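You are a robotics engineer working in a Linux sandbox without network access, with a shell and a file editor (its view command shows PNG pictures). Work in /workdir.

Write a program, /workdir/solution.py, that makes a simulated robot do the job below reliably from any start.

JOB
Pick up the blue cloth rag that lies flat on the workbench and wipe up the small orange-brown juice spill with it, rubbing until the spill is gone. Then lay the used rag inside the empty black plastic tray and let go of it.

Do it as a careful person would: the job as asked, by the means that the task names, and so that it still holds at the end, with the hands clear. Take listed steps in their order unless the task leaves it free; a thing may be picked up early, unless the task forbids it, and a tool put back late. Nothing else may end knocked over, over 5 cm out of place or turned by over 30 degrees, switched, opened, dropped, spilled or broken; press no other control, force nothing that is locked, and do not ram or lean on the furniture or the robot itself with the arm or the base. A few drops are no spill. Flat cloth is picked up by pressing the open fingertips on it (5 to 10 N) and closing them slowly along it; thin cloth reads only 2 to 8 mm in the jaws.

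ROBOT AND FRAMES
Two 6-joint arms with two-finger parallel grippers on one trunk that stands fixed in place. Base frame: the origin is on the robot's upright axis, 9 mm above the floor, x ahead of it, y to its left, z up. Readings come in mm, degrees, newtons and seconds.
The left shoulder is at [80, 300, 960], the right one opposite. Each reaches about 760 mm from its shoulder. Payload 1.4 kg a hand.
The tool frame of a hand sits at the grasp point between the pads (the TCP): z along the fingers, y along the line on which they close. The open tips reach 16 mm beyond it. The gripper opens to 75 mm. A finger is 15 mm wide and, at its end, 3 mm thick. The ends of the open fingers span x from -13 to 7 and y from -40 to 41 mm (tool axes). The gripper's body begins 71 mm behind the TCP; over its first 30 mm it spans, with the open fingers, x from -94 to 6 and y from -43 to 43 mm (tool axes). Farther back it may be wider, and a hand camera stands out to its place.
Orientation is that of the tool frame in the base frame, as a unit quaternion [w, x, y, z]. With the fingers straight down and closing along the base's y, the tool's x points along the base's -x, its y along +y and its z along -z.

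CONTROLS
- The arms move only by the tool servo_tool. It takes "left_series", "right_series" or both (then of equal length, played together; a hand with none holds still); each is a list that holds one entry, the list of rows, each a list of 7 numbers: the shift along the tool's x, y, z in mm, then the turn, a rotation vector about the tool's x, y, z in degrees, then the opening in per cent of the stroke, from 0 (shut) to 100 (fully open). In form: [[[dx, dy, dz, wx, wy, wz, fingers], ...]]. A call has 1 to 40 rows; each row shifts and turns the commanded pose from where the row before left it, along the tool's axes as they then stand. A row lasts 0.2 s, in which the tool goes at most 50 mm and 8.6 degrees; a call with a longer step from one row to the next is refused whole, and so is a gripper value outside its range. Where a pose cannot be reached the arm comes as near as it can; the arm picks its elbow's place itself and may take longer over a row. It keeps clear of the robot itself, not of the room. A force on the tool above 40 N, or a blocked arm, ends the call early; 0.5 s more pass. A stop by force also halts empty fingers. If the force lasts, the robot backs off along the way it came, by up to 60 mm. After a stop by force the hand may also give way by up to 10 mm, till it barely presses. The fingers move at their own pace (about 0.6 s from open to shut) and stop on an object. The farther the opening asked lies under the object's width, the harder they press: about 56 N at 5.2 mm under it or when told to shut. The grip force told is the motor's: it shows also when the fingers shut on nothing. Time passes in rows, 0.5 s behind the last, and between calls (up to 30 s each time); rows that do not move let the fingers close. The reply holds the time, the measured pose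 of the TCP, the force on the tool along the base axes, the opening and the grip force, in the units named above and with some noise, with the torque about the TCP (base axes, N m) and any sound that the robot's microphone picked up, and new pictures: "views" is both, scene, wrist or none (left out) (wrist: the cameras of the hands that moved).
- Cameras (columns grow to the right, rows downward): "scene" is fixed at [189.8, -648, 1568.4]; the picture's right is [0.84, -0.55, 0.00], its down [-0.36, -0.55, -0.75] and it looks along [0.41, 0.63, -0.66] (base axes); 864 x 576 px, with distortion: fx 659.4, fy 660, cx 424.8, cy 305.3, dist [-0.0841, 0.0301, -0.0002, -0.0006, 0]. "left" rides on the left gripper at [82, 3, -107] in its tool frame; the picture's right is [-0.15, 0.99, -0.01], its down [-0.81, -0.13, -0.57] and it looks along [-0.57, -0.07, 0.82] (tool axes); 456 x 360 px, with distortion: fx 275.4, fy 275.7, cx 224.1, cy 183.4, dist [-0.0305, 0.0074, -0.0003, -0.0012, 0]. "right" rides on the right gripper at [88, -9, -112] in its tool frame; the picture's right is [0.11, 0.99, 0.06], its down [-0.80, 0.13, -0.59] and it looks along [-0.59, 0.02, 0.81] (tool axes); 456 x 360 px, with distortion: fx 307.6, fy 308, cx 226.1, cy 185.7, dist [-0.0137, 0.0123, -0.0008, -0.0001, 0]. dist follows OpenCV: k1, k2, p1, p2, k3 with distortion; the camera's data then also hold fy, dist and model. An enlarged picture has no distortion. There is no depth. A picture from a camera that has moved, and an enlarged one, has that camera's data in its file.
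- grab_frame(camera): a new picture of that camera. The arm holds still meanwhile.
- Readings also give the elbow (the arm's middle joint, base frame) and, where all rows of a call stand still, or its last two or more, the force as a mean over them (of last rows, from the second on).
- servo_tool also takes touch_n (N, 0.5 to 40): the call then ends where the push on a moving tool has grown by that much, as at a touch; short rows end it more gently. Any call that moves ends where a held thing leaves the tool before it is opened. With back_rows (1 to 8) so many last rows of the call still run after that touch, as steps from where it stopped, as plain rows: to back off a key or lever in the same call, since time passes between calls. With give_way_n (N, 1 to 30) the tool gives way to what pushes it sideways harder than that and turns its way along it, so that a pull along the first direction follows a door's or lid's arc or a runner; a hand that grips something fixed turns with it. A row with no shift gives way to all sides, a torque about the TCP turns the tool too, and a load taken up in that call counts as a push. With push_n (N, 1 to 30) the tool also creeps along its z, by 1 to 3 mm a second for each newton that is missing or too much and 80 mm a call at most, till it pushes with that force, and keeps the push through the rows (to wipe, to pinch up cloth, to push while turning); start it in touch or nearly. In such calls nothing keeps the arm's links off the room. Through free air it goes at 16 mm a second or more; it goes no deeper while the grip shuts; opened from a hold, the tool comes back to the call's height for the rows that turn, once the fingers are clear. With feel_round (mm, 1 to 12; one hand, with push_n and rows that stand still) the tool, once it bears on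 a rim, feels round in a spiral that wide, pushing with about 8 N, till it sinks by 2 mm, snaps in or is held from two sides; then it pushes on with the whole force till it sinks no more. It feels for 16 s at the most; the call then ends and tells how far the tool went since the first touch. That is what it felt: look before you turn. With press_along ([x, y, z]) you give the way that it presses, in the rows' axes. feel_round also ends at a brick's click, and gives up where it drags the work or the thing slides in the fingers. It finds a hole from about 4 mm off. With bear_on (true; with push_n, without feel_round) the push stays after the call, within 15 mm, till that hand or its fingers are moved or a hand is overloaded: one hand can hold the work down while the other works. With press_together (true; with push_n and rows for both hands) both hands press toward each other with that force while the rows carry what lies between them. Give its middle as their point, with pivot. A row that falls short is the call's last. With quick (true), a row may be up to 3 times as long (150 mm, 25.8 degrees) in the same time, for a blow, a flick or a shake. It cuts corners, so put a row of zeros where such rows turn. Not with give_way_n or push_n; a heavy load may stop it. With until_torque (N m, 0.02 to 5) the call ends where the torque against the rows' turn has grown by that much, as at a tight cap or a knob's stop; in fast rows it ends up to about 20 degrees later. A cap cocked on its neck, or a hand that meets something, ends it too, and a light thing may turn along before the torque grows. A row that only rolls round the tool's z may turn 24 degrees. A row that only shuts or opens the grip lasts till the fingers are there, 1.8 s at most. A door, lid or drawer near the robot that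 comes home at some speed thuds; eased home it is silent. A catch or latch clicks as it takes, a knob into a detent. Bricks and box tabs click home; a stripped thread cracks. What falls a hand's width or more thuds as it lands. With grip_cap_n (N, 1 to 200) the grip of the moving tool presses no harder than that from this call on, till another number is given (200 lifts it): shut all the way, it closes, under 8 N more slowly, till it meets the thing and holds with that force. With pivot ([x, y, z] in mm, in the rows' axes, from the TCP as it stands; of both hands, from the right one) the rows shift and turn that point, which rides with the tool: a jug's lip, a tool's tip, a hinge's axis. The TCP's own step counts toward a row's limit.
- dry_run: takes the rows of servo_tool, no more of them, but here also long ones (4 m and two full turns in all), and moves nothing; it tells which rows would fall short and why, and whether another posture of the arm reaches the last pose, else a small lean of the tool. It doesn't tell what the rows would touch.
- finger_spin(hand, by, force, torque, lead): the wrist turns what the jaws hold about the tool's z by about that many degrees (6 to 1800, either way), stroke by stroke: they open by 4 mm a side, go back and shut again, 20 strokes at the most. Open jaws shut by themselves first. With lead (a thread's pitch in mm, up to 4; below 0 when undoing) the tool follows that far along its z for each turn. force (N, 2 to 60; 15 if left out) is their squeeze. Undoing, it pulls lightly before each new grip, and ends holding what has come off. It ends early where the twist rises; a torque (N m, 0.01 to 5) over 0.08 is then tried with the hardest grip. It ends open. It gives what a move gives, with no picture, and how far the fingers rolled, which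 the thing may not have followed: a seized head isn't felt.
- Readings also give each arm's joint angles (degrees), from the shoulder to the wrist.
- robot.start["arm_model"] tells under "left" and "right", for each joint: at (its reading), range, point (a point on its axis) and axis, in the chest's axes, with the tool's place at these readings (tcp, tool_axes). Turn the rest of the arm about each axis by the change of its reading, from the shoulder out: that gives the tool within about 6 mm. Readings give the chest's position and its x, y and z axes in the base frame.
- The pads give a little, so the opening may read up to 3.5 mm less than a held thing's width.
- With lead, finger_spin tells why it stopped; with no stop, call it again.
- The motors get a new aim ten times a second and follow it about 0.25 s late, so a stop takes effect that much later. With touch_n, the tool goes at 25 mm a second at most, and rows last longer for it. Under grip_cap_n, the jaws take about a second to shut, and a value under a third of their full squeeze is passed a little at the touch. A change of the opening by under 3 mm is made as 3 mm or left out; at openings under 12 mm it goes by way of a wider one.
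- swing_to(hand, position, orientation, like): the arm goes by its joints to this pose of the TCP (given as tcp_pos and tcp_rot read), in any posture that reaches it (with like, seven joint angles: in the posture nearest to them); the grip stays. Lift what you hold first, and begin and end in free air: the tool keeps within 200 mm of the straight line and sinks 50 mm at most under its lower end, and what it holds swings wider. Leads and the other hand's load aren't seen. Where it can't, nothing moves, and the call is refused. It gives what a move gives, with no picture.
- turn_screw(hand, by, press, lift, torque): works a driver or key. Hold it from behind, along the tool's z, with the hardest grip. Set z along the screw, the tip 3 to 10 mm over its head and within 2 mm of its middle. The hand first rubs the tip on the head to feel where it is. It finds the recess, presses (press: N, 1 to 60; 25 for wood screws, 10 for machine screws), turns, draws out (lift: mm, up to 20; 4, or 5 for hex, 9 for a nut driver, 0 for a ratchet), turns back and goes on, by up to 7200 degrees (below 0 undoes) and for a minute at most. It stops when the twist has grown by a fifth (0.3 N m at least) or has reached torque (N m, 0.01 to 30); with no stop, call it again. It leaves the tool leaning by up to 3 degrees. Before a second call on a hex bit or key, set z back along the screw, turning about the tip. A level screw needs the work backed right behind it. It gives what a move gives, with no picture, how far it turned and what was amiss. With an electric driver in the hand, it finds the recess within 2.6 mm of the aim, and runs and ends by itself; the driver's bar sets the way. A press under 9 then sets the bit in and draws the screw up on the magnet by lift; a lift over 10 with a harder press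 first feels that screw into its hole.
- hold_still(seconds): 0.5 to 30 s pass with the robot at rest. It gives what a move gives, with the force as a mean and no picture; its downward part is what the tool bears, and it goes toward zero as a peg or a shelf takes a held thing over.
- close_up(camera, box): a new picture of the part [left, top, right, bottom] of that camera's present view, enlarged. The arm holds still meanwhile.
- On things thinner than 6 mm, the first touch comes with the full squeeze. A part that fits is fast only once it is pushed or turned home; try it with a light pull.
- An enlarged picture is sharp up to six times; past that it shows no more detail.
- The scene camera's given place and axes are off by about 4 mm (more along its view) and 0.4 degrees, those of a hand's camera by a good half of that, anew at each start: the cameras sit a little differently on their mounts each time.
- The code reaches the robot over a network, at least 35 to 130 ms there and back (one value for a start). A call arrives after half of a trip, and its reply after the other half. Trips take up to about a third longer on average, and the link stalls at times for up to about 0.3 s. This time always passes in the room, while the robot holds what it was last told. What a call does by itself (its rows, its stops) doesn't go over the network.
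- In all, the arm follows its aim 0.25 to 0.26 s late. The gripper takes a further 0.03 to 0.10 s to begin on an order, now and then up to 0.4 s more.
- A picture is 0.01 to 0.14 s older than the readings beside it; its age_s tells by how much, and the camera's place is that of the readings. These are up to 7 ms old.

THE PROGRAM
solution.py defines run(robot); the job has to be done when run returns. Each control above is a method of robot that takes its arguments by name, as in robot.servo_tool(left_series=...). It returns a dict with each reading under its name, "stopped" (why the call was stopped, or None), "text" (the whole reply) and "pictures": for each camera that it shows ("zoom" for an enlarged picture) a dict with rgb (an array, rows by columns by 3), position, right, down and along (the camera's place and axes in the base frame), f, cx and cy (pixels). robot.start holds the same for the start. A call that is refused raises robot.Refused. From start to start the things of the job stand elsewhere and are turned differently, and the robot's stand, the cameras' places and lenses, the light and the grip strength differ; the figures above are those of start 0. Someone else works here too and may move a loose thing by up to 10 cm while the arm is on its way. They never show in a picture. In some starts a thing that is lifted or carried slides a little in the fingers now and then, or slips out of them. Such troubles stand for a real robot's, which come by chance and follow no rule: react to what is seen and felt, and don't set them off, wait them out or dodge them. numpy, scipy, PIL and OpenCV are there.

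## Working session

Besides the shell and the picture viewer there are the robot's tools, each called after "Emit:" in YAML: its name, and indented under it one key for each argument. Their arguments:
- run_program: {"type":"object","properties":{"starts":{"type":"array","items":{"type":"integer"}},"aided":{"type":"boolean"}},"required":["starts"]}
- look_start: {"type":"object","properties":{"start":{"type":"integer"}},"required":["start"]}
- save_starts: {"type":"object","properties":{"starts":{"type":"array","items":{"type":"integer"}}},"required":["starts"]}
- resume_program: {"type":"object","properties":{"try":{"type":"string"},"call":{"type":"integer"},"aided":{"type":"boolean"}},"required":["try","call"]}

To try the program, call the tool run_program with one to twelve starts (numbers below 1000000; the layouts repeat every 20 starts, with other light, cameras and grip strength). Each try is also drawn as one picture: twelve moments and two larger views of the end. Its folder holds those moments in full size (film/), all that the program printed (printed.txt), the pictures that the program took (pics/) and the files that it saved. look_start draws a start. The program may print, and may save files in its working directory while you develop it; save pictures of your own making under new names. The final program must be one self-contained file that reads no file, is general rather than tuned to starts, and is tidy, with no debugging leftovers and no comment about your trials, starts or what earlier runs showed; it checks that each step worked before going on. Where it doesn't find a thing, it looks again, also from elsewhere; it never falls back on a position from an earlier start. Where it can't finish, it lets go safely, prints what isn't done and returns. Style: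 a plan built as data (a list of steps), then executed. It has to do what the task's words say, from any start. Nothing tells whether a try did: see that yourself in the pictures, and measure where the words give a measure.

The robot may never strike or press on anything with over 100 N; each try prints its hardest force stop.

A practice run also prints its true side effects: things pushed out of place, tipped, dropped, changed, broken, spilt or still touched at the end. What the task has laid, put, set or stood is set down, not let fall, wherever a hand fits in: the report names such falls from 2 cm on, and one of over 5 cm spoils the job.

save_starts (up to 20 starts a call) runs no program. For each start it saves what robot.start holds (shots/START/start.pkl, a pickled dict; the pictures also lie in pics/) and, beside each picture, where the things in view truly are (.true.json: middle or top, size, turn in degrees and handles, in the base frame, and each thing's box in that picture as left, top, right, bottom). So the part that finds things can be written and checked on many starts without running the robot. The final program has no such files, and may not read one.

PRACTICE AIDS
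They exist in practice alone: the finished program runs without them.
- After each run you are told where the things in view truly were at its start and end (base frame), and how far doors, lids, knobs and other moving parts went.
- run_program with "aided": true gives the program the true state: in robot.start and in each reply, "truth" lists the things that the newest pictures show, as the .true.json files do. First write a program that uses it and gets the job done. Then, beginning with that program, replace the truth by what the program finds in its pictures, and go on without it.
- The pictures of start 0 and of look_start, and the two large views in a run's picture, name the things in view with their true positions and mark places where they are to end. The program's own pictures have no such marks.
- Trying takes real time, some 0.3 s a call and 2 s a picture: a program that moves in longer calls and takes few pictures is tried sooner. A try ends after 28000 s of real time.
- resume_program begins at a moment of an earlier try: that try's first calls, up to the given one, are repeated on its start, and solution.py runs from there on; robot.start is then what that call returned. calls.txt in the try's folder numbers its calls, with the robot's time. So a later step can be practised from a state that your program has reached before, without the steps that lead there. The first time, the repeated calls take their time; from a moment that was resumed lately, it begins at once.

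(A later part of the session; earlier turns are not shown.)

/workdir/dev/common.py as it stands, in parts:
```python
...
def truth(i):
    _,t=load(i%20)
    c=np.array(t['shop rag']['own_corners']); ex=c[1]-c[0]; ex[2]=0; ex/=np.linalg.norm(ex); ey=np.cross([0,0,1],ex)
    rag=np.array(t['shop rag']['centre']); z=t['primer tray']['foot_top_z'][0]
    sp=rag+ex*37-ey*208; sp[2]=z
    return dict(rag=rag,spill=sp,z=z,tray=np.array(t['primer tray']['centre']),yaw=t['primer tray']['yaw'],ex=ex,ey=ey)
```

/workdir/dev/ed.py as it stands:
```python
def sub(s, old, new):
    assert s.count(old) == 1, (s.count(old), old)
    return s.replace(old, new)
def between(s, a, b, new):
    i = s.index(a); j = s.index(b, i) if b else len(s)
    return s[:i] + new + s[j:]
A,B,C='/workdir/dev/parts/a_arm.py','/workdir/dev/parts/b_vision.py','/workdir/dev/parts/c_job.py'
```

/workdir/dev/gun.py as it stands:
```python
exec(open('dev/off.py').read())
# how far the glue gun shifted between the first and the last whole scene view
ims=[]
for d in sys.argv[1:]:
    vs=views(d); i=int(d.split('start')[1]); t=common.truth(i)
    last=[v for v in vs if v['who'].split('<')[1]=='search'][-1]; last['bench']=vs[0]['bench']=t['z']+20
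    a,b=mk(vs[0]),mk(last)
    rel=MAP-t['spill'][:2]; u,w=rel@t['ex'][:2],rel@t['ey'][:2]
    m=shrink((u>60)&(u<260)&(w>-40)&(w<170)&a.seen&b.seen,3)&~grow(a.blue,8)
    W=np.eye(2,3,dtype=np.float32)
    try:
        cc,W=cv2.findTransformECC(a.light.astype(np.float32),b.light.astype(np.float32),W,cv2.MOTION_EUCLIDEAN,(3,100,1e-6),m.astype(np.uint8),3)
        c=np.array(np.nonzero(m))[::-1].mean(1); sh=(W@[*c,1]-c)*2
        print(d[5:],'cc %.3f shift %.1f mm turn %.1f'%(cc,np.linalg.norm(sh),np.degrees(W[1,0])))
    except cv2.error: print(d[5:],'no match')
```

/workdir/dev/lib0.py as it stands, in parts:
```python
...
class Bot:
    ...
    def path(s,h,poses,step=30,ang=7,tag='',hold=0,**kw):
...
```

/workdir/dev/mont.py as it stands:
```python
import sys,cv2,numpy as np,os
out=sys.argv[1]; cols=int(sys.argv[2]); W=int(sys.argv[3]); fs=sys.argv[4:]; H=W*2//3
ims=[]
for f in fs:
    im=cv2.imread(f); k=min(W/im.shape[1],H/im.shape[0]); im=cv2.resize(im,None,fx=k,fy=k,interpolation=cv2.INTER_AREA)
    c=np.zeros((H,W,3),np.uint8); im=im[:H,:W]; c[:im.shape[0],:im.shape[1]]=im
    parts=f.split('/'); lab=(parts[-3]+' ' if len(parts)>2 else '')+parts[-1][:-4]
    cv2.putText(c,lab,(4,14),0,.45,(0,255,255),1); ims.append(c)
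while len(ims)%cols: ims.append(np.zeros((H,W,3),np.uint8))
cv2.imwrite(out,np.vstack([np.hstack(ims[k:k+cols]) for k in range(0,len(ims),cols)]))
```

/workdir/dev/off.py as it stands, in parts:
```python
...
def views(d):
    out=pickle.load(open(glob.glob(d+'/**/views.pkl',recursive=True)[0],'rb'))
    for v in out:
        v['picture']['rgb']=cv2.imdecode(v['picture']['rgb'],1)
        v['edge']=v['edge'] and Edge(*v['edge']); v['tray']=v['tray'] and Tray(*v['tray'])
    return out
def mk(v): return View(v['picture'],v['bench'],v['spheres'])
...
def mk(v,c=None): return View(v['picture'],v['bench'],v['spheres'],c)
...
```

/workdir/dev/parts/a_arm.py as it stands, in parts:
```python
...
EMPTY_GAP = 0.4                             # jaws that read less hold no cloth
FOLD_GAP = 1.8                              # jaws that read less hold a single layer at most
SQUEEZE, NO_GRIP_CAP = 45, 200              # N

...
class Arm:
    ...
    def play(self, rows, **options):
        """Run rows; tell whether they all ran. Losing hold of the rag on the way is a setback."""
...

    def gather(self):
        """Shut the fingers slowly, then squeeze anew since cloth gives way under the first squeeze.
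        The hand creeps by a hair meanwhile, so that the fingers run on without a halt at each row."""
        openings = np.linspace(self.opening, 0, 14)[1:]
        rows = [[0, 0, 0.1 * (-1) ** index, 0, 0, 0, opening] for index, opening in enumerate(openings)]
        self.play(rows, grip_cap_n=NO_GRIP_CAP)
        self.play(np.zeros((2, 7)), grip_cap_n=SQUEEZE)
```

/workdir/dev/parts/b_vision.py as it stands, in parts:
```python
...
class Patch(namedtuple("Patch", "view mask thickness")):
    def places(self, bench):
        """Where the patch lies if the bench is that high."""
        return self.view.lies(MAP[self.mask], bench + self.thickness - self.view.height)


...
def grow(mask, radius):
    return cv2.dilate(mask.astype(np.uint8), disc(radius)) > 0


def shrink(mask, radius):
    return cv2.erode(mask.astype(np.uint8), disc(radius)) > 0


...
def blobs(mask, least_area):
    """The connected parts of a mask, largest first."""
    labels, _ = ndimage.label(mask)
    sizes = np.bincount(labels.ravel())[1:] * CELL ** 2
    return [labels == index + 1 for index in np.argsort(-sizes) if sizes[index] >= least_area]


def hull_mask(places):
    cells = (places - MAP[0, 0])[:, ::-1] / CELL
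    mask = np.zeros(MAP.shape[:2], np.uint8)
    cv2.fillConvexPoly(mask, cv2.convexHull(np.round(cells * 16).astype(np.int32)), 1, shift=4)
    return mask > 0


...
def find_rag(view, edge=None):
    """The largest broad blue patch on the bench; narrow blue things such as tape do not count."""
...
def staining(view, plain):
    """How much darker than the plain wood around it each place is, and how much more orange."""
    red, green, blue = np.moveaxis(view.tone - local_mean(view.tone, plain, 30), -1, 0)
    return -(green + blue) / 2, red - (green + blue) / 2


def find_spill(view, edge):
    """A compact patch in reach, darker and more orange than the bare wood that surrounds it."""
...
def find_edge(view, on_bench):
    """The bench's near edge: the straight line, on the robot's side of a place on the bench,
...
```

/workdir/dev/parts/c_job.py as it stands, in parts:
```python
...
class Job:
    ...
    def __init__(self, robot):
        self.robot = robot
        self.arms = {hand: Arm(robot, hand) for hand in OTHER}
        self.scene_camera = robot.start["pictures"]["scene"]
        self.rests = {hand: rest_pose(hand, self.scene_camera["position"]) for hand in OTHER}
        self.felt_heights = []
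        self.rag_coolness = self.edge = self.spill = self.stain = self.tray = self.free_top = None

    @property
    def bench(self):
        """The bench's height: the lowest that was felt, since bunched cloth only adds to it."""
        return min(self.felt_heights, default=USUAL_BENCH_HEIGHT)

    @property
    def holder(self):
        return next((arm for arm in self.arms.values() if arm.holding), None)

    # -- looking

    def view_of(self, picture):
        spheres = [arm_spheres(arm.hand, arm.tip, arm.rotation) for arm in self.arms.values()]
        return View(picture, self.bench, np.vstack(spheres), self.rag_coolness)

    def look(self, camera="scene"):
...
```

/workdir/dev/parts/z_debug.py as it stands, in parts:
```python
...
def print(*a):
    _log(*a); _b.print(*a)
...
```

```bash
cd /workdir; cat dev/sum.py; python3 dev/gun.py runs/022_*; python3 dev/sum.py runs/022_start{60,61,62,63,64,65}; cp dev/m.png dev/m2.png; python3 dev/sum.py runs/022_start{66,67,68,69,71,72}
```

```text
"""per run: first look (spill crop), zooms, final tray crop"""
import sys,glob,json,cv2,numpy as np,re
sys.path.insert(0,'dev')
from common import project
W=250
def crop(f,P,half):
    cam=json.load(open(f[:-4]+'.json')); im=cv2.imread(f)
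    cam=cam.get('camera',cam) if isinstance(cam.get('camera'),dict) else cam
    pts=project(cam,np.array(P)+half*np.array([[1,1,0],[1,-1,0],[-1,1,0],[-1,-1,0]]))
    c=pts.mean(0); s=np.ptp(pts,axis=0).max()/2; k=W/(2*s)
    M=np.array([[k,0,W/2-k*c[0]],[0,k,W*0.4-k*c[1]]])
    return cv2.warpAffine(im,M,(W,int(W*.8)),flags=cv2.INTER_CUBIC if k>1 else cv2.INTER_AREA)
rows=[]
for d in sys.argv[1:]:
    txt=open(d+'/printed.txt').read()
    st=int(d.split('start')[-1].strip('/'))
    from common import truth
    T=truth(st); sp=T['spill']; tr=T['tray']
    m=re.findall(r'RAG \(array\(\[\s*([-\d.]+)\s*,\s*([-\d.]+)',txt)
    if m and np.hypot(float(m[-1][0])-tr[0],float(m[-1][1])-tr[1])>50: tr=np.array([float(m[-1][0]),float(m[-1][1]),tr[2]])
    sc=sorted(glob.glob(d+'/pics/*scene.png')); z=sorted(glob.glob(d+'/pics/*zoom.png'))
    def shows(f):
        cam=json.load(open(f[:-4]+'.json')); p=project(cam,sp); im=cv2.imread(f); return 0.25<p[0]/im.shape[1]<0.75 and 0.2<p[1]/im.shape[0]<0.8
    z=[f for f in z if shows(f)]
    ims=[crop(sc[1],sp,85),crop(z[0] if z else sc[-1],sp,85),crop(z[-1] if z else sc[-1],sp,85),crop(sc[-1],tr,115)]
    r=np.hstack(ims); cv2.putText(r,str(st),(4,18),0,.6,(0,255,255),2); rows.append(r)
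if len(rows)%2: rows.append(rows[0]*0)
cv2.imwrite('dev/m.png',np.vstack([np.hstack(rows[k:k+2]) for k in range(0,len(rows),2)]))
022_start60 cc 1.000 shift 0.0 mm turn -0.0
022_start61 cc 1.000 shift 0.0 mm turn -0.0
022_start62 cc 0.999 shift 0.0 mm turn 0.0
022_start63 cc 1.000 shift 0.0 mm turn -0.0
022_start64 cc 0.998 shift 0.0 mm turn -0.0
022_start65 cc 0.999 shift 0.0 mm turn 0.0
022_start66 cc 1.000 shift 0.0 mm turn -0.0
022_start67 cc 0.999 shift 0.0 mm turn 0.0
022_start68 cc 1.000 shift 0.0 mm turn -0.0
022_start69 cc 1.000 shift 0.1 mm turn 0.0
022_start71 cc 1.000 shift 0.0 mm turn -0.0
022_start72 cc 1.000 shift 0.0 mm turn 0.0
```

View /workdir/dev/m2.png

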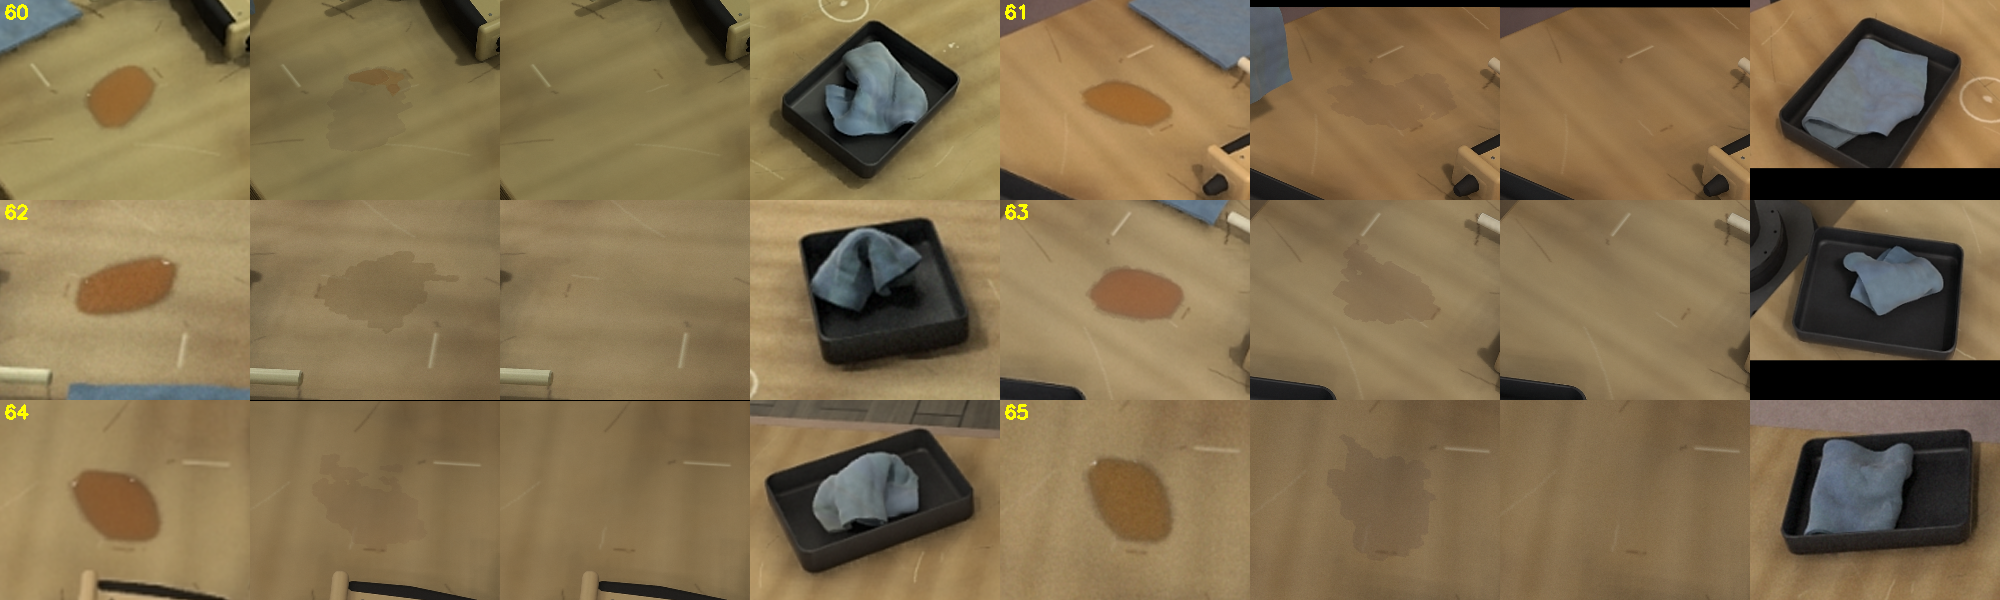

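View /workdir/dev/m.png

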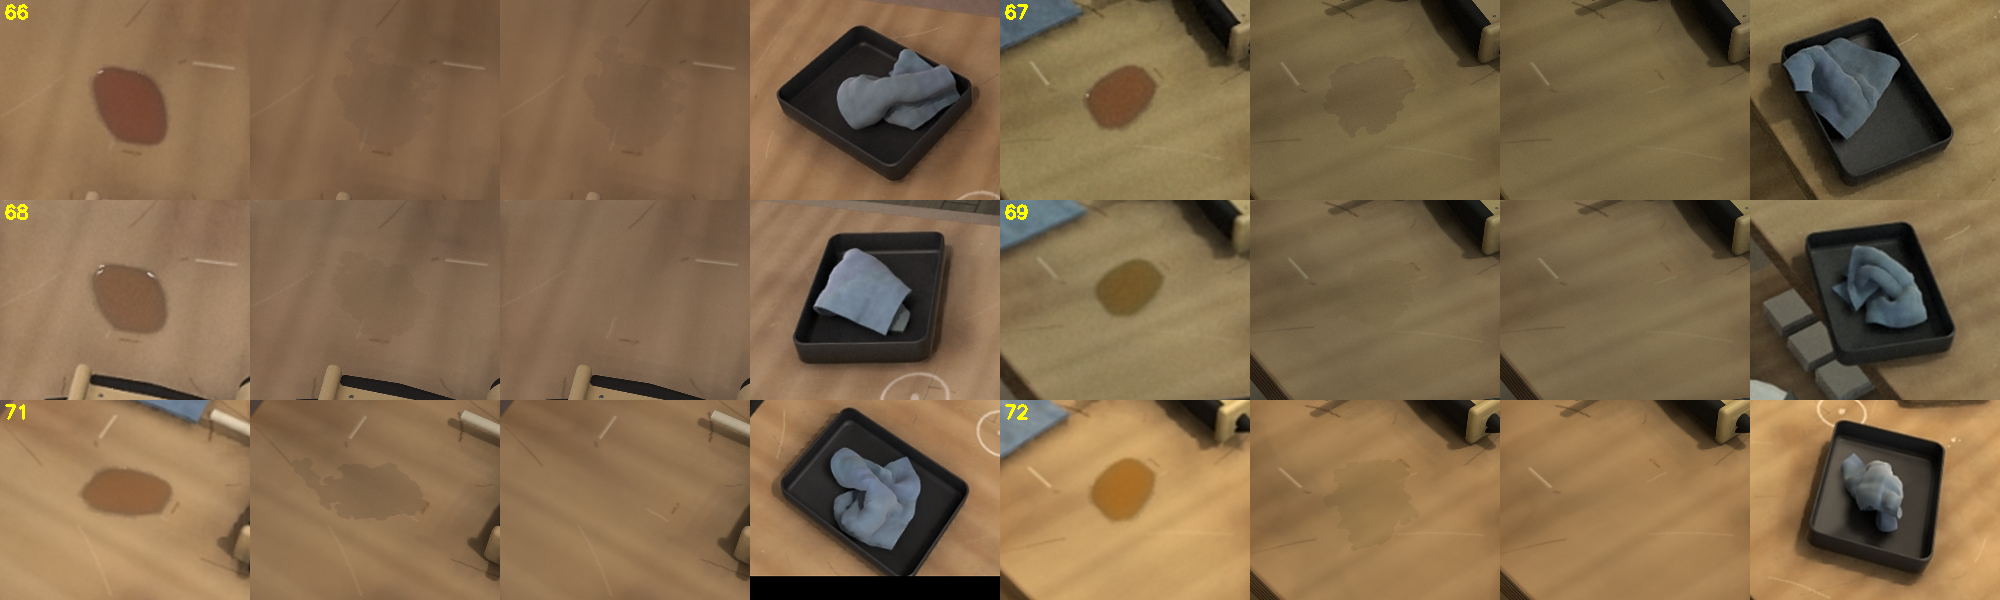

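```bash
cd /workdir; python3 dev/mont.py dev/m.png 2 860 $(ls runs/022_start62/pics/*zoom.png) $(ls runs/022_start71/pics/*zoom.png); grep -h "rub\|SURVEY" runs/022_start62/log.txt runs/022_start71/log.txt | cut -c1-150; python3 -c "
import sys; sys.path.insert(0,'dev'); import common
print(common.truth(62)['spill'],common.truth(71)['spill'])"; cat runs/022_start62/pics/*zoom.json | head -c 900
```

```text
SURVEY spill [670.7 -33.5] 3988.0 tray [ 692.9 -317.9] -72 edge [ 1. -0.] 518.0
#16 t=31 l lower_rag<lower_rag<rub n=10 aim=[612.  -6. 900.] 48/80 off=[ 2. -2. 15.] F=[-3.  2.  3.] gap=6.5 gf=5.7
#17 t=32 l bear_down<rub<rub n=3 aim=[601.   1. 878.] 43/80 off=[12. -7. 33.] F=[-0.  0.  3.] gap=6.5 gf=5.7
#18 t=35 l rub<rub<wipe_up_spill n=10 aim=[588. -23. 878.] 43/80 off=[19. -8. 32.] F=[ 8. -5.  3.] gap=6.1 gf=6.0
#19 t=37 l rub<rub<wipe_up_spill n=10 aim=[595. -11. 878.] 43/80 off=[ 17. -10.  31.] F=[ 9. -6.  3.] gap=6.1 gf=4.7
#20 t=40 l rub<rub<wipe_up_spill n=10 aim=[601.   1. 878.] 43/80 off=[ 18. -10.  31.] F=[ 7. -5.  3.] gap=6.1 gf=5.6
#21 t=42 l rub<rub<wipe_up_spill n=10 aim=[608.  12. 878.] 43/80 off=[ 15. -12.  31.] F=[10. -6.  2.] gap=6.1 gf=5.5
#22 t=45 l rub<rub<wipe_up_spill n=10 aim=[614.  24. 878.] 43/80 off=[ 18. -12.  31.] F=[ 6. -5.  3.] gap=6.1 gf=5.2
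#23 t=48 l rub<rub<wipe_up_spill n=10 aim=[614.  24. 878.] 43/80 off=[ 18. -11.  31.] F=[ 7. -5.  3.] gap=6.1 gf=5.7
#24 t=50 l rub<rub<wipe_up_spill n=10 aim=[608.  12. 878.] 43/80 off=[17. -7. 31.] F=[11. -6.  2.] gap=6.1 gf=5.0
#25 t=53 l rub<rub<wipe_up_spill n=10 aim=[601.   1. 878.] 43/80 off=[19. -7. 31.] F=[ 8. -4.  3.] gap=6.1 gf=5.2
#26 t=55 l rub<rub<wipe_up_spill n=10 aim=[595. -11. 878.] 43/80 off=[17. -7. 31.] F=[ 9. -5.  2.] gap=6.1 gf=5.3
#27 t=58 l rub<rub<wipe_up_spill n=10 aim=[588. -23. 878.] 43/80 off=[20. -9. 31.] F=[ 6. -4.  3.] gap=6.1 gf=5.7
#28 t=60 l travel<rise<rub n=7 aim=[ 590.  -22. 1030.] 43/80 off=[1. 3. 4.] F=[-10.   6.  -5.] gap=6.5 gf=5.8
SURVEY spill [649.   95.8] 3544.0 tray [ 741.5 -198. ] 1 edge [1.  0.1] 504.0
#17 t=33 l lower_rag<lower_rag<rub n=10 aim=[587. 114. 883.] 30/80 off=[ 0. -0.  9.] F=[ 3. -1.  2.] gap=6.5 gf=46.0
#18 t=34 l bear_down<rub<rub n=3 aim=[574. 118. 861.] 26/80 off=[12. -3. 24.] F=[-1.  0.  4.] gap=6.5 gf=45.3
#19 t=35 l bear_down<rub<rub n=1 aim=[574. 118. 853.] 26/80 off=[14. -4. 30.] F=[ 1. -0.  6.] gap=6.5 gf=45.4
#20 t=38 l rub<rub<wipe_up_spill n=11 aim=[566.  92. 853.] 26/80 off=[29. -6. 29.] F=[10. -4.  4.] gap=6.5 gf=45.4
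#21 t=41 l rub<rub<wipe_up_spill n=11 aim=[570. 105. 853.] 26/80 off=[28. -8. 29.] F=[ 9. -3.  4.] gap=6.5 gf=45.3
#22 t=44 l rub<rub<wipe_up_spill n=11 aim=[574. 118. 853.] 26/80 off=[27. -9. 29.] F=[-1.  1.  2.] gap=6.5 gf=45.5
#23 t=47 l rub<rub<wipe_up_spill n=11 aim=[579. 130. 853.] 26/80 off=[28. -9. 28.] F=[-1.  0.  2.] gap=6.5 gf=45.9
#24 t=50 l rub<rub<wipe_up_spill n=11 aim=[583. 143. 853.] 26/80 off=[28. -8. 29.] F=[ 9. -3.  3.] gap=6.5 gf=45.3
#25 t=52 l rub<rub<wipe_up_spill n=10 aim=[583. 143. 853.] 26/80 off=[28. -8. 29.] F=[ 7. -3.  3.] gap=6.5 gf=45.8
#26 t=55 l rub<rub<wipe_up_spill n=11 aim=[579. 130. 853.] 26/80 off=[28. -6. 29.] F=[ 5. -2.  4.] gap=6.5 gf=45.2
#27 t=58 l rub<rub<wipe_up_spill n=11 aim=[574. 118. 853.] 26/80 off=[28. -6. 29.] F=[ 7. -3.  4.] gap=6.5 gf=45.1
#28 t=60 l rub<rub<wipe_up_spill n=11 aim=[570. 105. 853.] 26/80 off=[28. -6. 29.] F=[10. -3.  4.] gap=6.5 gf=45.3
#29 t=63 l rub<rub<wipe_up_spill n=11 aim=[566.  92. 853.] 26/80 off=[28. -6. 29.] F=[ 7. -4.  3.] gap=6.5 gf=45.4
#30 t=65 l travel<rise<rub n=7 aim=[ 593.   87. 1013.] 32/80 off=[-1.  2.  1.] F=[-11.   6.  -6.] gap=6.5 gf=45.5
[668.51193123 -16.14671025 888.        ] [649.74047329  93.57766829 876.        ]
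{"position": [507.4, 664.4, 1585.5], "right": [-0.999, -0.0436, 0.0], "down": [-0.0264, 0.6042, -0.7964], "along": [0.0347, -0.7956, -0.6048], "f": 3306.4, "cx": 914.8, "cy": -191.9, "age_s": 0.028}{"position": [507.4, 664.4, 1585.5], "right": [-0.999, -0.0436, 0.0], "down": [-0.0264, 0.6042, -0.7964], "along": [0.0347, -0.7956, -0.6048], "f": 3306.4, "cx": 914.8, "cy": -191.9, "age_s": 0.032}
```

View /workdir/dev/m.png

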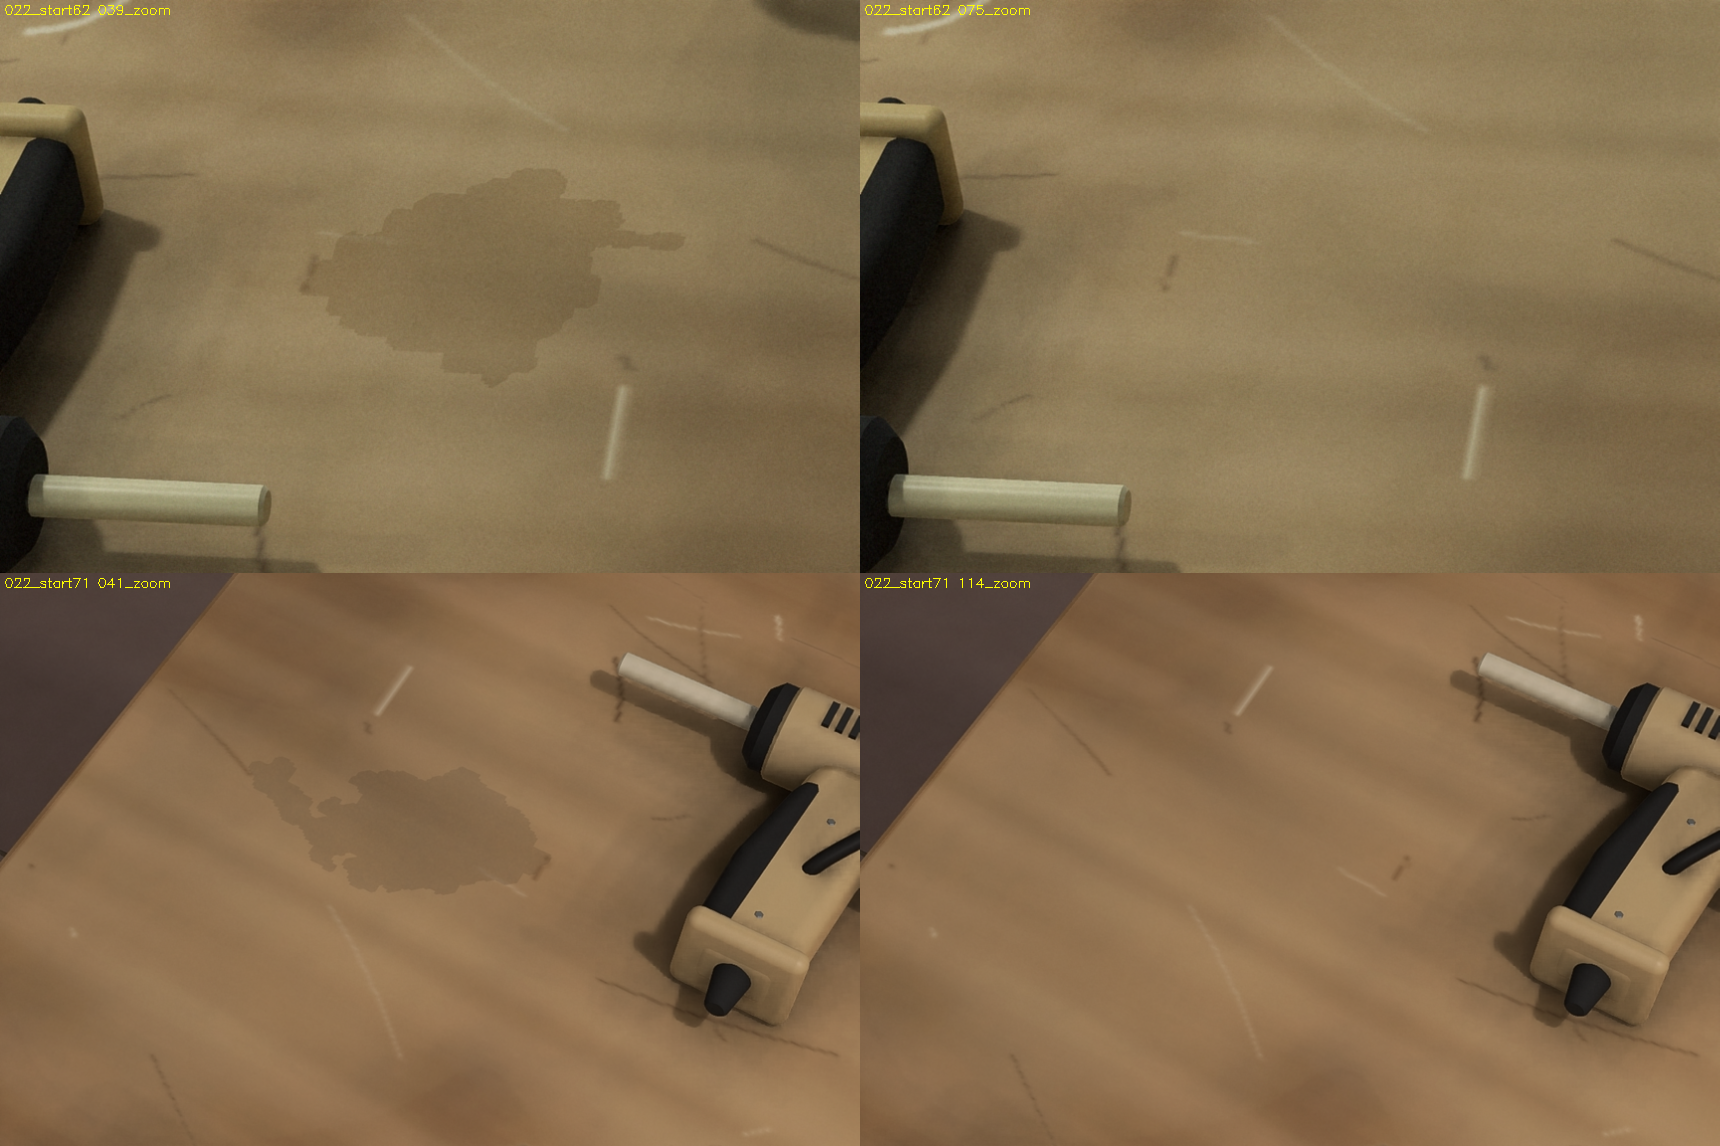

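```bash
cd /workdir; for d in runs/016_* runs/021_* runs/022_*; do echo -n "${d:5} "; grep "t=.* gather<" $d/log.txt | sed 's/.* t=\([0-9]*\) \(.\) .*gap=\([0-9.]*\) gf=\([0-9.]*\)/\2\1s:\3\/\4/' | tr '\n' ' '; echo; done; cat runs/022_start62/calls.txt | head -24 | cut -c1-200
```

```text
016_start10 l23s:6.5/13.2 l24s:6.5/13.4 r94s:8.8/49.1 r95s:8.8/49.5 
016_start14 l17s:4.5/50.2 l18s:4.5/50.4 r84s:9.3/50.2 r85s:9.3/49.5 
016_start15 l25s:4.3/55.0 l26s:4.3/55.3 r92s:0.0/42.4 r93s:0.0/42.4 r108s:0.0/38.2 r109s:0.0/37.6 r130s:8.7/25.5 r131s:7.4/42.9 
016_start19 l24s:7.8/26.0 l24s:6.8/42.2 r93s:15.8/3.8 r95s:9.6/43.6 
016_start21 l23s:4.5/51.7 l24s:4.5/51.5 r96s:17.5/1.4 r97s:9.1/42.0 
016_start31 l19s:10.5/0.1 l20s:4.3/55.8 r92s:17.0/9.7 r93s:13.0/38.6 
016_start38 l22s:6.2/10.0 l23s:4.6/46.8 r90s:10.6/55.5 r91s:10.6/55.1 
016_start5 l23s:7.3/21.9 l24s:6.3/47.9 r96s:8.7/51.8 r97s:8.7/51.5 
016_start52 l25s:6.4/32.2 l26s:5.8/54.1 r101s:8.5/44.0 r102s:8.5/43.9 
016_start7 l23s:7.0/28.7 l24s:6.2/47.3 
016_start8 l26s:6.3/11.6 l28s:4.4/46.3 r94s:11.1/57.7 r96s:11.1/58.2 
016_start9 l24s:4.2/56.4 l26s:4.2/55.8 r88s:63.7/0.0 r91s:7.7/43.5 
021_start60 l24s:4.2/55.9 l25s:4.2/55.9 r101s:11.4/56.1 r102s:11.4/55.7 
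021_start61 l21s:4.5/50.9 l22s:4.5/51.0 r120s:8.2/34.3 r121s:8.0/41.1 
021_start62 l22s:7.1/13.4 l22s:7.1/13.3 l49s:8.2/46.8 l50s:8.2/46.8 r114s:8.5/45.3 r114s:8.5/46.1 
021_start63 l28s:5.2/13.7 l29s:4.2/53.9 
021_start64 l24s:6.4/8.4 l25s:4.2/51.7 r87s:13.7/52.3 r88s:13.7/52.3 r115s:8.1/49.9 r116s:8.1/49.7 
021_start65 l22s:7.2/14.3 l24s:5.5/51.1 r100s:8.4/25.7 r101s:7.5/43.3 
021_start66 l16s:6.6/31.1 l17s:5.9/46.2 r86s:13.4/44.3 r87s:13.4/44.5 
021_start67 l25s:5.9/14.8 l26s:4.7/48.4 r107s:6.5/57.0 r108s:6.5/56.2 
021_start68 l23s:5.9/11.7 l24s:4.3/49.3 r96s:8.6/29.4 r97s:7.9/43.7 
021_start69 l24s:7.9/17.3 l25s:6.5/50.7 r91s:13.2/55.6 r92s:13.2/55.6 
021_start70 l31s:7.4/14.8 l32s:7.4/14.9 r102s:15.1/47.0 r103s:15.1/47.0 
021_start72 l25s:8.4/22.2 l26s:7.2/47.8 r103s:8.4/53.1 r104s:8.4/52.3 
022_start60 l26s:7.5/22.6 l27s:5.4/52.2 r126s:7.5/42.1 r127s:7.5/42.7 
022_start61 l20s:4.4/50.9 l21s:4.4/50.8 r105s:8.1/25.9 r106s:7.2/42.8 
022_start62 l22s:7.1/10.1 l23s:7.1/10.0 r94s:6.5/7.5 r95s:6.5/7.7 
022_start63 l21s:6.2/8.4 l22s:4.4/45.1 r97s:15.3/37.7 r98s:15.3/38.1 
022_start64 l22s:6.7/13.2 l23s:5.3/51.7 r56s:12.9/41.1 r57s:12.9/41.0 
022_start65 l22s:6.1/10.4 l23s:4.6/43.9 r105s:7.8/15.9 r106s:5.8/48.7 r133s:10.7/47.4 r134s:10.7/48.2 
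022_start66 l20s:6.6/22.5 l21s:5.7/44.7 r93s:12.1/47.8 r94s:12.1/47.6 
022_start67 l24s:6.2/13.7 l25s:4.7/47.7 r96s:8.7/42.6 r97s:8.7/42.6 r126s:10.8/56.8 r127s:10.8/57.2 
022_start68 l21s:7.3/14.3 l22s:5.9/43.7 r53s:21.8/4.2 r54s:13.5/38.2 
022_start69 l40s:7.7/13.0 l41s:6.0/52.9 r113s:14.9/53.0 r114s:14.9/53.0 
022_start71 l24s:8.4/15.5 l25s:6.8/47.4 r100s:8.4/53.7 r101s:8.4/53.7 r169s:8.4/24.2 r170s:7.4/45.7 
022_start72 l22s:7.6/17.7 l23s:6.5/42.8 r100s:7.2/24.5 r100s:6.1/47.1 r170s:12.5/59.5 r171s:12.5/59.5 
1 1.6 s servo_tool
2 2.9 s servo_tool
3 4.5 s servo_tool
4 5.5 s servo_tool
5 5.5 s grab_frame
6 6.0 s grab_frame
7 9.3 s servo_tool
8 10.5 s servo_tool
9 10.5 s grab_frame
10 12.9 s servo_tool
11 12.9 s grab_frame
12 22.0 s servo_tool
13 22.9 s servo_tool
14 25.1 s servo_tool
15 28.5 s servo_tool
16 31.0 s servo_tool
17 32.2 s servo_tool
18 34.8 s servo_tool
19 37.3 s servo_tool
20 39.9 s servo_tool
21 42.4 s servo_tool
22 45.0 s servo_tool
23 47.6 s servo_tool
24 50.1 s servo_tool
```

```bash
cd /workdir; cat > solution.py <<'EOF'
def run(robot):
    def go(label, rows, **kw):
        r = robot.servo_tool(left_series=[rows], **kw)
        print(label, r['clock'], r['left_finger_gap'], r['left_finger_force'], r['stopped'])
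    s = robot.start; print(s['clock'], s['left_finger_gap'], s['left_finger_force'])
    z = [0, 0, 0, 0, 0, 0, 0]
    go('cap45 again', [z] * 2, grip_cap_n=45)
    go('cap30', [z] * 4, grip_cap_n=30)
    go('cap200', [z] * 2, grip_cap_n=200)
    go('one row', [z])
    go('4%', [z[:6] + [4]])
    go('0', [z])
    go('14%', [z[:6] + [14]])
    go('0', [z])
EOF
```

```text
(no output)
```

Emit:
resume_program:
  try: "022_start62"
  call: 13

```text
start 62: the program ran to its end; ended at 32 s after 8 calls; force stops 0; side effects: bench rag is still touched; bench rag was laid on the spill, not wiped over it; picture: runs/023_start62/film.png
truly, at the start (base frame, mm): shop rag middle [627.0, 191.0, 891.0], its own corners [[558.0, 89.0, 891.0], [696.0, 92.0, 890.0], [693.0, 288.0, 891.0], [555.0, 285.0, 892.0]], 100% lying open; primer tray middle [695.0, -294.0, 905.0], turned 108.0 degrees
truly, at the end (base frame, mm): shop rag middle [628.0, 177.0, 896.0], its own corners [[570.0, 123.0, 900.0], [674.0, 84.0, 890.0], [682.0, 255.0, 891.0], [549.0, 239.0, 893.0]], 70% lying open; primer tray middle [695.0, -294.0, 905.0], turned 108.0 degrees; glue gun switch middle [823.0, 96.0, 940.0], turned to -25.0 degrees (shut -25.0, open 25.0); hot glue gun middle [822.0, 32.0, 910.0], turned -1.0 degrees; glue gun cord middle [839.0, 75.0, 931.0]; glue gun plug middle [866.0, 242.0, 938.0], turned -1.0 degrees; glue gun trigger middle [853.0, 48.0, 910.0], slid to -0.0 (shut 0.0, open 12.0)
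truly, parts that move: glue gun switch turns from -25 (shut) to 25 (open) degrees: -25 at the start, -25 to -25 on the way, -25 at the end; glue gun trigger slides from 0 (shut) to 12 (open) mm: -0 at the start, -0 to -0 on the way, -0 at the end
22.9 7.1 10.5
cap45 again 23.9 7.1 9.9 None
cap30 25.2 4.8 29.0 None
cap200 26.2 4.4 49.7 None
one row 27.0 4.4 50.3 None
4% 28.2 5.4 14.5 None
0 29.2 4.4 50.0 None
14% 30.2 10.5 1.7 None
0 31.5 4.4 50.3 None
```

```bash
cd /workdir; python3 - <<'EOF'
exec(open('dev/ed.py').read())
s=open(A).read()
s=sub(s,"SQUEEZE, NO_GRIP_CAP = 45, 200              # N","FIRM_GRIP, NO_GRIP_CAP = 30, 200            # N")
s=sub(s,'''    @property
    def holding(self):
        return self.opening == 0 and self.gap > EMPTY_GAP and self.reading[self.hand + "_finger_force"] > 3
''','''    @property
    def grip(self):
        return self.reading[self.hand + "_finger_force"]

    @property
    def holding(self):
        return self.opening == 0 and self.gap > EMPTY_GAP and self.grip > 2
''')
s=between(s,"    def gather(self):",None,'''    def gather(self):
        """Shut the fingers slowly, and squeeze anew if the cloth has given way under the first squeeze.
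        The hand creeps by a hair meanwhile, so that the fingers run on without a halt at each row."""
        openings = np.linspace(self.opening, 0, 14)[1:]
        rows = [[0, 0, 0.1 * (-1) ** index, 0, 0, 0, opening] for index, opening in enumerate(openings)]
        self.play(rows, grip_cap_n=NO_GRIP_CAP)
        if self.grip < FIRM_GRIP:
            for cap in (FIRM_GRIP, NO_GRIP_CAP):
                self.play(np.zeros((4, 7)), grip_cap_n=cap)
''')
open(A,'w').write(s)
EOF
sed -n '/# -- the steps of the plan/,$p' dev/parts/c_job.py
```

```text
    # -- the steps of the plan

    def survey(self):
        rag = self.search("rag", find_rag)
        self.rag_coolness = rag.view.rag_coolness
        middle = rag.places(self.bench).mean(0)
        self.edge = find_edge(rag.view, middle) or self.search("bench's edge", lambda view: find_edge(view, middle))
        self.spill = find_spill(rag.view, self.edge) or self.search("spill", lambda view: find_spill(view, self.edge))
        self.tray = find_tray(rag.view, self.edge) or self.search("tray", lambda view: find_tray(view, self.edge))
        self.stain = self.spill
        self.free_top = find_free_top(rag, self.spill, self.tray, self.edge)

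    def pick_up_rag(self):
        if self.stain:
            middle = self.stain.places(self.bench).mean(0)
            self.take_rag([hand for hand in OTHER if stretch(hand, middle) < WIPE_STRETCH] or [nearer_hand(middle)])

    def wipe_up_spill(self):
        for _ in range(3):
            if self.stain:
                arm = self.holder
                self.rub(arm, self.stain.places(self.bench))
                self.uncover_spill(arm)
                self.inspect_spill()
        if self.stain:
            raise Setback("some of the spill is still there")

    def pass_rag_to_tray_side(self):
        self.take_rag([nearer_hand(self.tray.centre)])

    def lay_rag_in_tray(self):
        arm = self.holder
        self.rise(arm, HANG_HEIGHT)
        for _ in range(3):
            pose = laying_pose(arm.hand, arm.felt_bench, self.tray)
            above = at(pose.tip - 10 * outward(arm.hand, pose.tip), arm.felt_bench + HANG_HEIGHT + 20)
            arm.travel(pose._replace(tip=above), step=30)
            if not self.track_tray(self.look()):
                break
        else:
            raise Setback("the tray does not stay in its place")
        arm.follow(pose, step=14)
        self.let_go(arm)

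    def check_result(self):
        rag = self.locate_rag()
        if not lies_inside(rag, self.tray):
            raise Setback("the rag is not inside the tray")
        self.inspect_spill()
        if self.stain:
            raise Setback("some of the spill is still there")

    def stop_safely(self):
        """Put a held rag down and take the hands away, as far as that can be done."""
        try:
            if self.holder:
                self.set_down(self.holder, self.holder.hand)
            self.rest_empty_hands()
        except (Setback, self.robot.Refused) as trouble:
            print(f"Could not clear the hands: {trouble}")


# After a setback the plan goes back by some steps, till the step has used up its tries.
Step = namedtuple("Step", "goal action back tries")

PLAN = [
    Step("find the rag, the spill and the tray", Job.survey, back=0, tries=2),
    Step("pick up the rag", Job.pick_up_rag, back=0, tries=6),
    Step("wipe up the spill", Job.wipe_up_spill, back=1, tries=5),
    Step("get the rag into the hand on the tray's side", Job.pass_rag_to_tray_side, back=0, tries=6),
    Step("lay the rag in the tray and let go", Job.lay_rag_in_tray, back=1, tries=5),
    Step("end with the spill gone, the rag in the tray and the hands clear", Job.check_result, back=4, tries=4),
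]


def run(robot):
    job, index, setbacks = Job(robot), 0, Counter()
    while index < len(PLAN):
        step = PLAN[index]
        try:
            step.action(job)
            index += 1
        except (Setback, robot.Refused) as trouble:
            print(f"Setback while trying to {step.goal}: {trouble}")
            setbacks[step] += 1
            if setbacks[step] == step.tries:
                job.stop_safely()
                print("Not done: " + "; ".join(left.goal for left in PLAN[index:]))
                return
            index -= step.back
    print("Done: the spill is wiped up and the rag lies in the tray.")
```

```bash
cd /workdir; cat > /tmp/t13.py <<'EOF'
exec(open('dev/off.py').read())
for d in sorted(sum((glob.glob(p) for p in sys.argv[1:]),[])):
    vs=views(d); v=mk(vs[0]); c=v.rag_coolness; rag=find_rag(v); e=find_edge(v,rag.places(880).mean(0)); spill=find_spill(v,e)
    darker, orange = staining(v, v.wood & ~grow(spill.mask, 8))
    fd,fo=np.median(darker[spill.mask]), np.median(orange[spill.mask])
    line=f'{d[5:]} full {fd:.2f} {fo:.2f} '
    for x in vs:
        if 'inspect' not in x['who']: continue
        view=mk(x,c)
        region = grow(hull_mask(spill.places(view.height)), 20)
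        darker, _ = staining(view, view.wood)
        darker, orange = staining(view, view.wood & (darker < 0.1))
        for k in np.arange(1.6,0.1,-0.05):
            st = region & view.seen & (darker > k*0.45 * fd) & (orange > k*0.3 * fo)
            if blobs(grow(shrink(st, 2), 2), 36): break
        line+=f'| k={k:.2f} '
    print(line)
EOF
python3 /tmp/t13.py 'runs/016_*' 'runs/021_*' 'runs/022_*'
```

```text
016_start10 full 0.62 0.35 | k=0.20 | k=0.15 
016_start14 full 0.30 0.17 | k=0.50 | k=0.30 
016_start15 full 0.34 0.14 | k=0.25 | k=0.15 
016_start19 full 0.37 0.20 | k=0.30 | k=0.15 
016_start21 full 0.26 0.12 | k=0.30 | k=0.30 
016_start31 full 0.40 0.15 | k=0.15 | k=0.15 
016_start38 full 0.44 0.16 | k=0.20 | k=0.20 
016_start5 full 0.48 0.31 | k=0.20 | k=0.20 
016_start52 full 0.46 0.36 | k=0.15 | k=0.15 
016_start7 full 0.54 0.25 | k=0.15 
016_start8 full 0.46 0.46 | k=0.15 | k=0.15 
016_start9 full 0.42 0.38 | k=0.15 | k=0.15 
021_start60 full 0.43 0.33 | k=0.15 | k=0.15 
021_start61 full 0.42 0.29 | k=1.45 | k=0.35 | k=0.35 
021_start62 full 0.57 0.38 | k=0.30 | k=0.15 
021_start63 full 0.40 0.26 
021_start64 full 0.49 0.30 | k=0.30 | k=0.20 
021_start65 full 0.45 0.26 | k=0.30 | k=0.20 
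021_start66 full 0.43 0.19 | k=0.30 | k=0.25 
021_start67 full 0.52 0.27 | k=0.35 | k=0.15 
021_start68 full 0.36 0.13 | k=0.35 
021_start69 full 0.52 0.25 | k=0.20 | k=0.15 
021_start70 full 0.62 0.39 | k=0.25 | k=0.15 
021_start72 full 0.57 0.38 | k=0.25 
022_start60 full 0.43 0.33 | k=1.15 | k=0.20 | k=0.15 
022_start61 full 0.42 0.29 | k=0.25 | k=0.20 
022_start62 full 0.57 0.38 | k=0.25 | k=0.15 
022_start63 full 0.40 0.26 | k=0.40 | k=0.15 
022_start64 full 0.49 0.30 | k=0.25 | k=0.30 
022_start65 full 0.45 0.26 | k=0.30 | k=0.25 
022_start66 full 0.43 0.19 | k=0.25 
022_start67 full 0.52 0.27 | k=0.20 | k=0.15 
022_start68 full 0.36 0.13 | k=0.35 | k=0.25 
022_start69 full 0.52 0.25 | k=0.15 | k=0.15 
022_start71 full 0.42 0.18 | k=0.30 | k=0.15 
022_start72 full 0.57 0.38 | k=0.25 | k=0.15 
```

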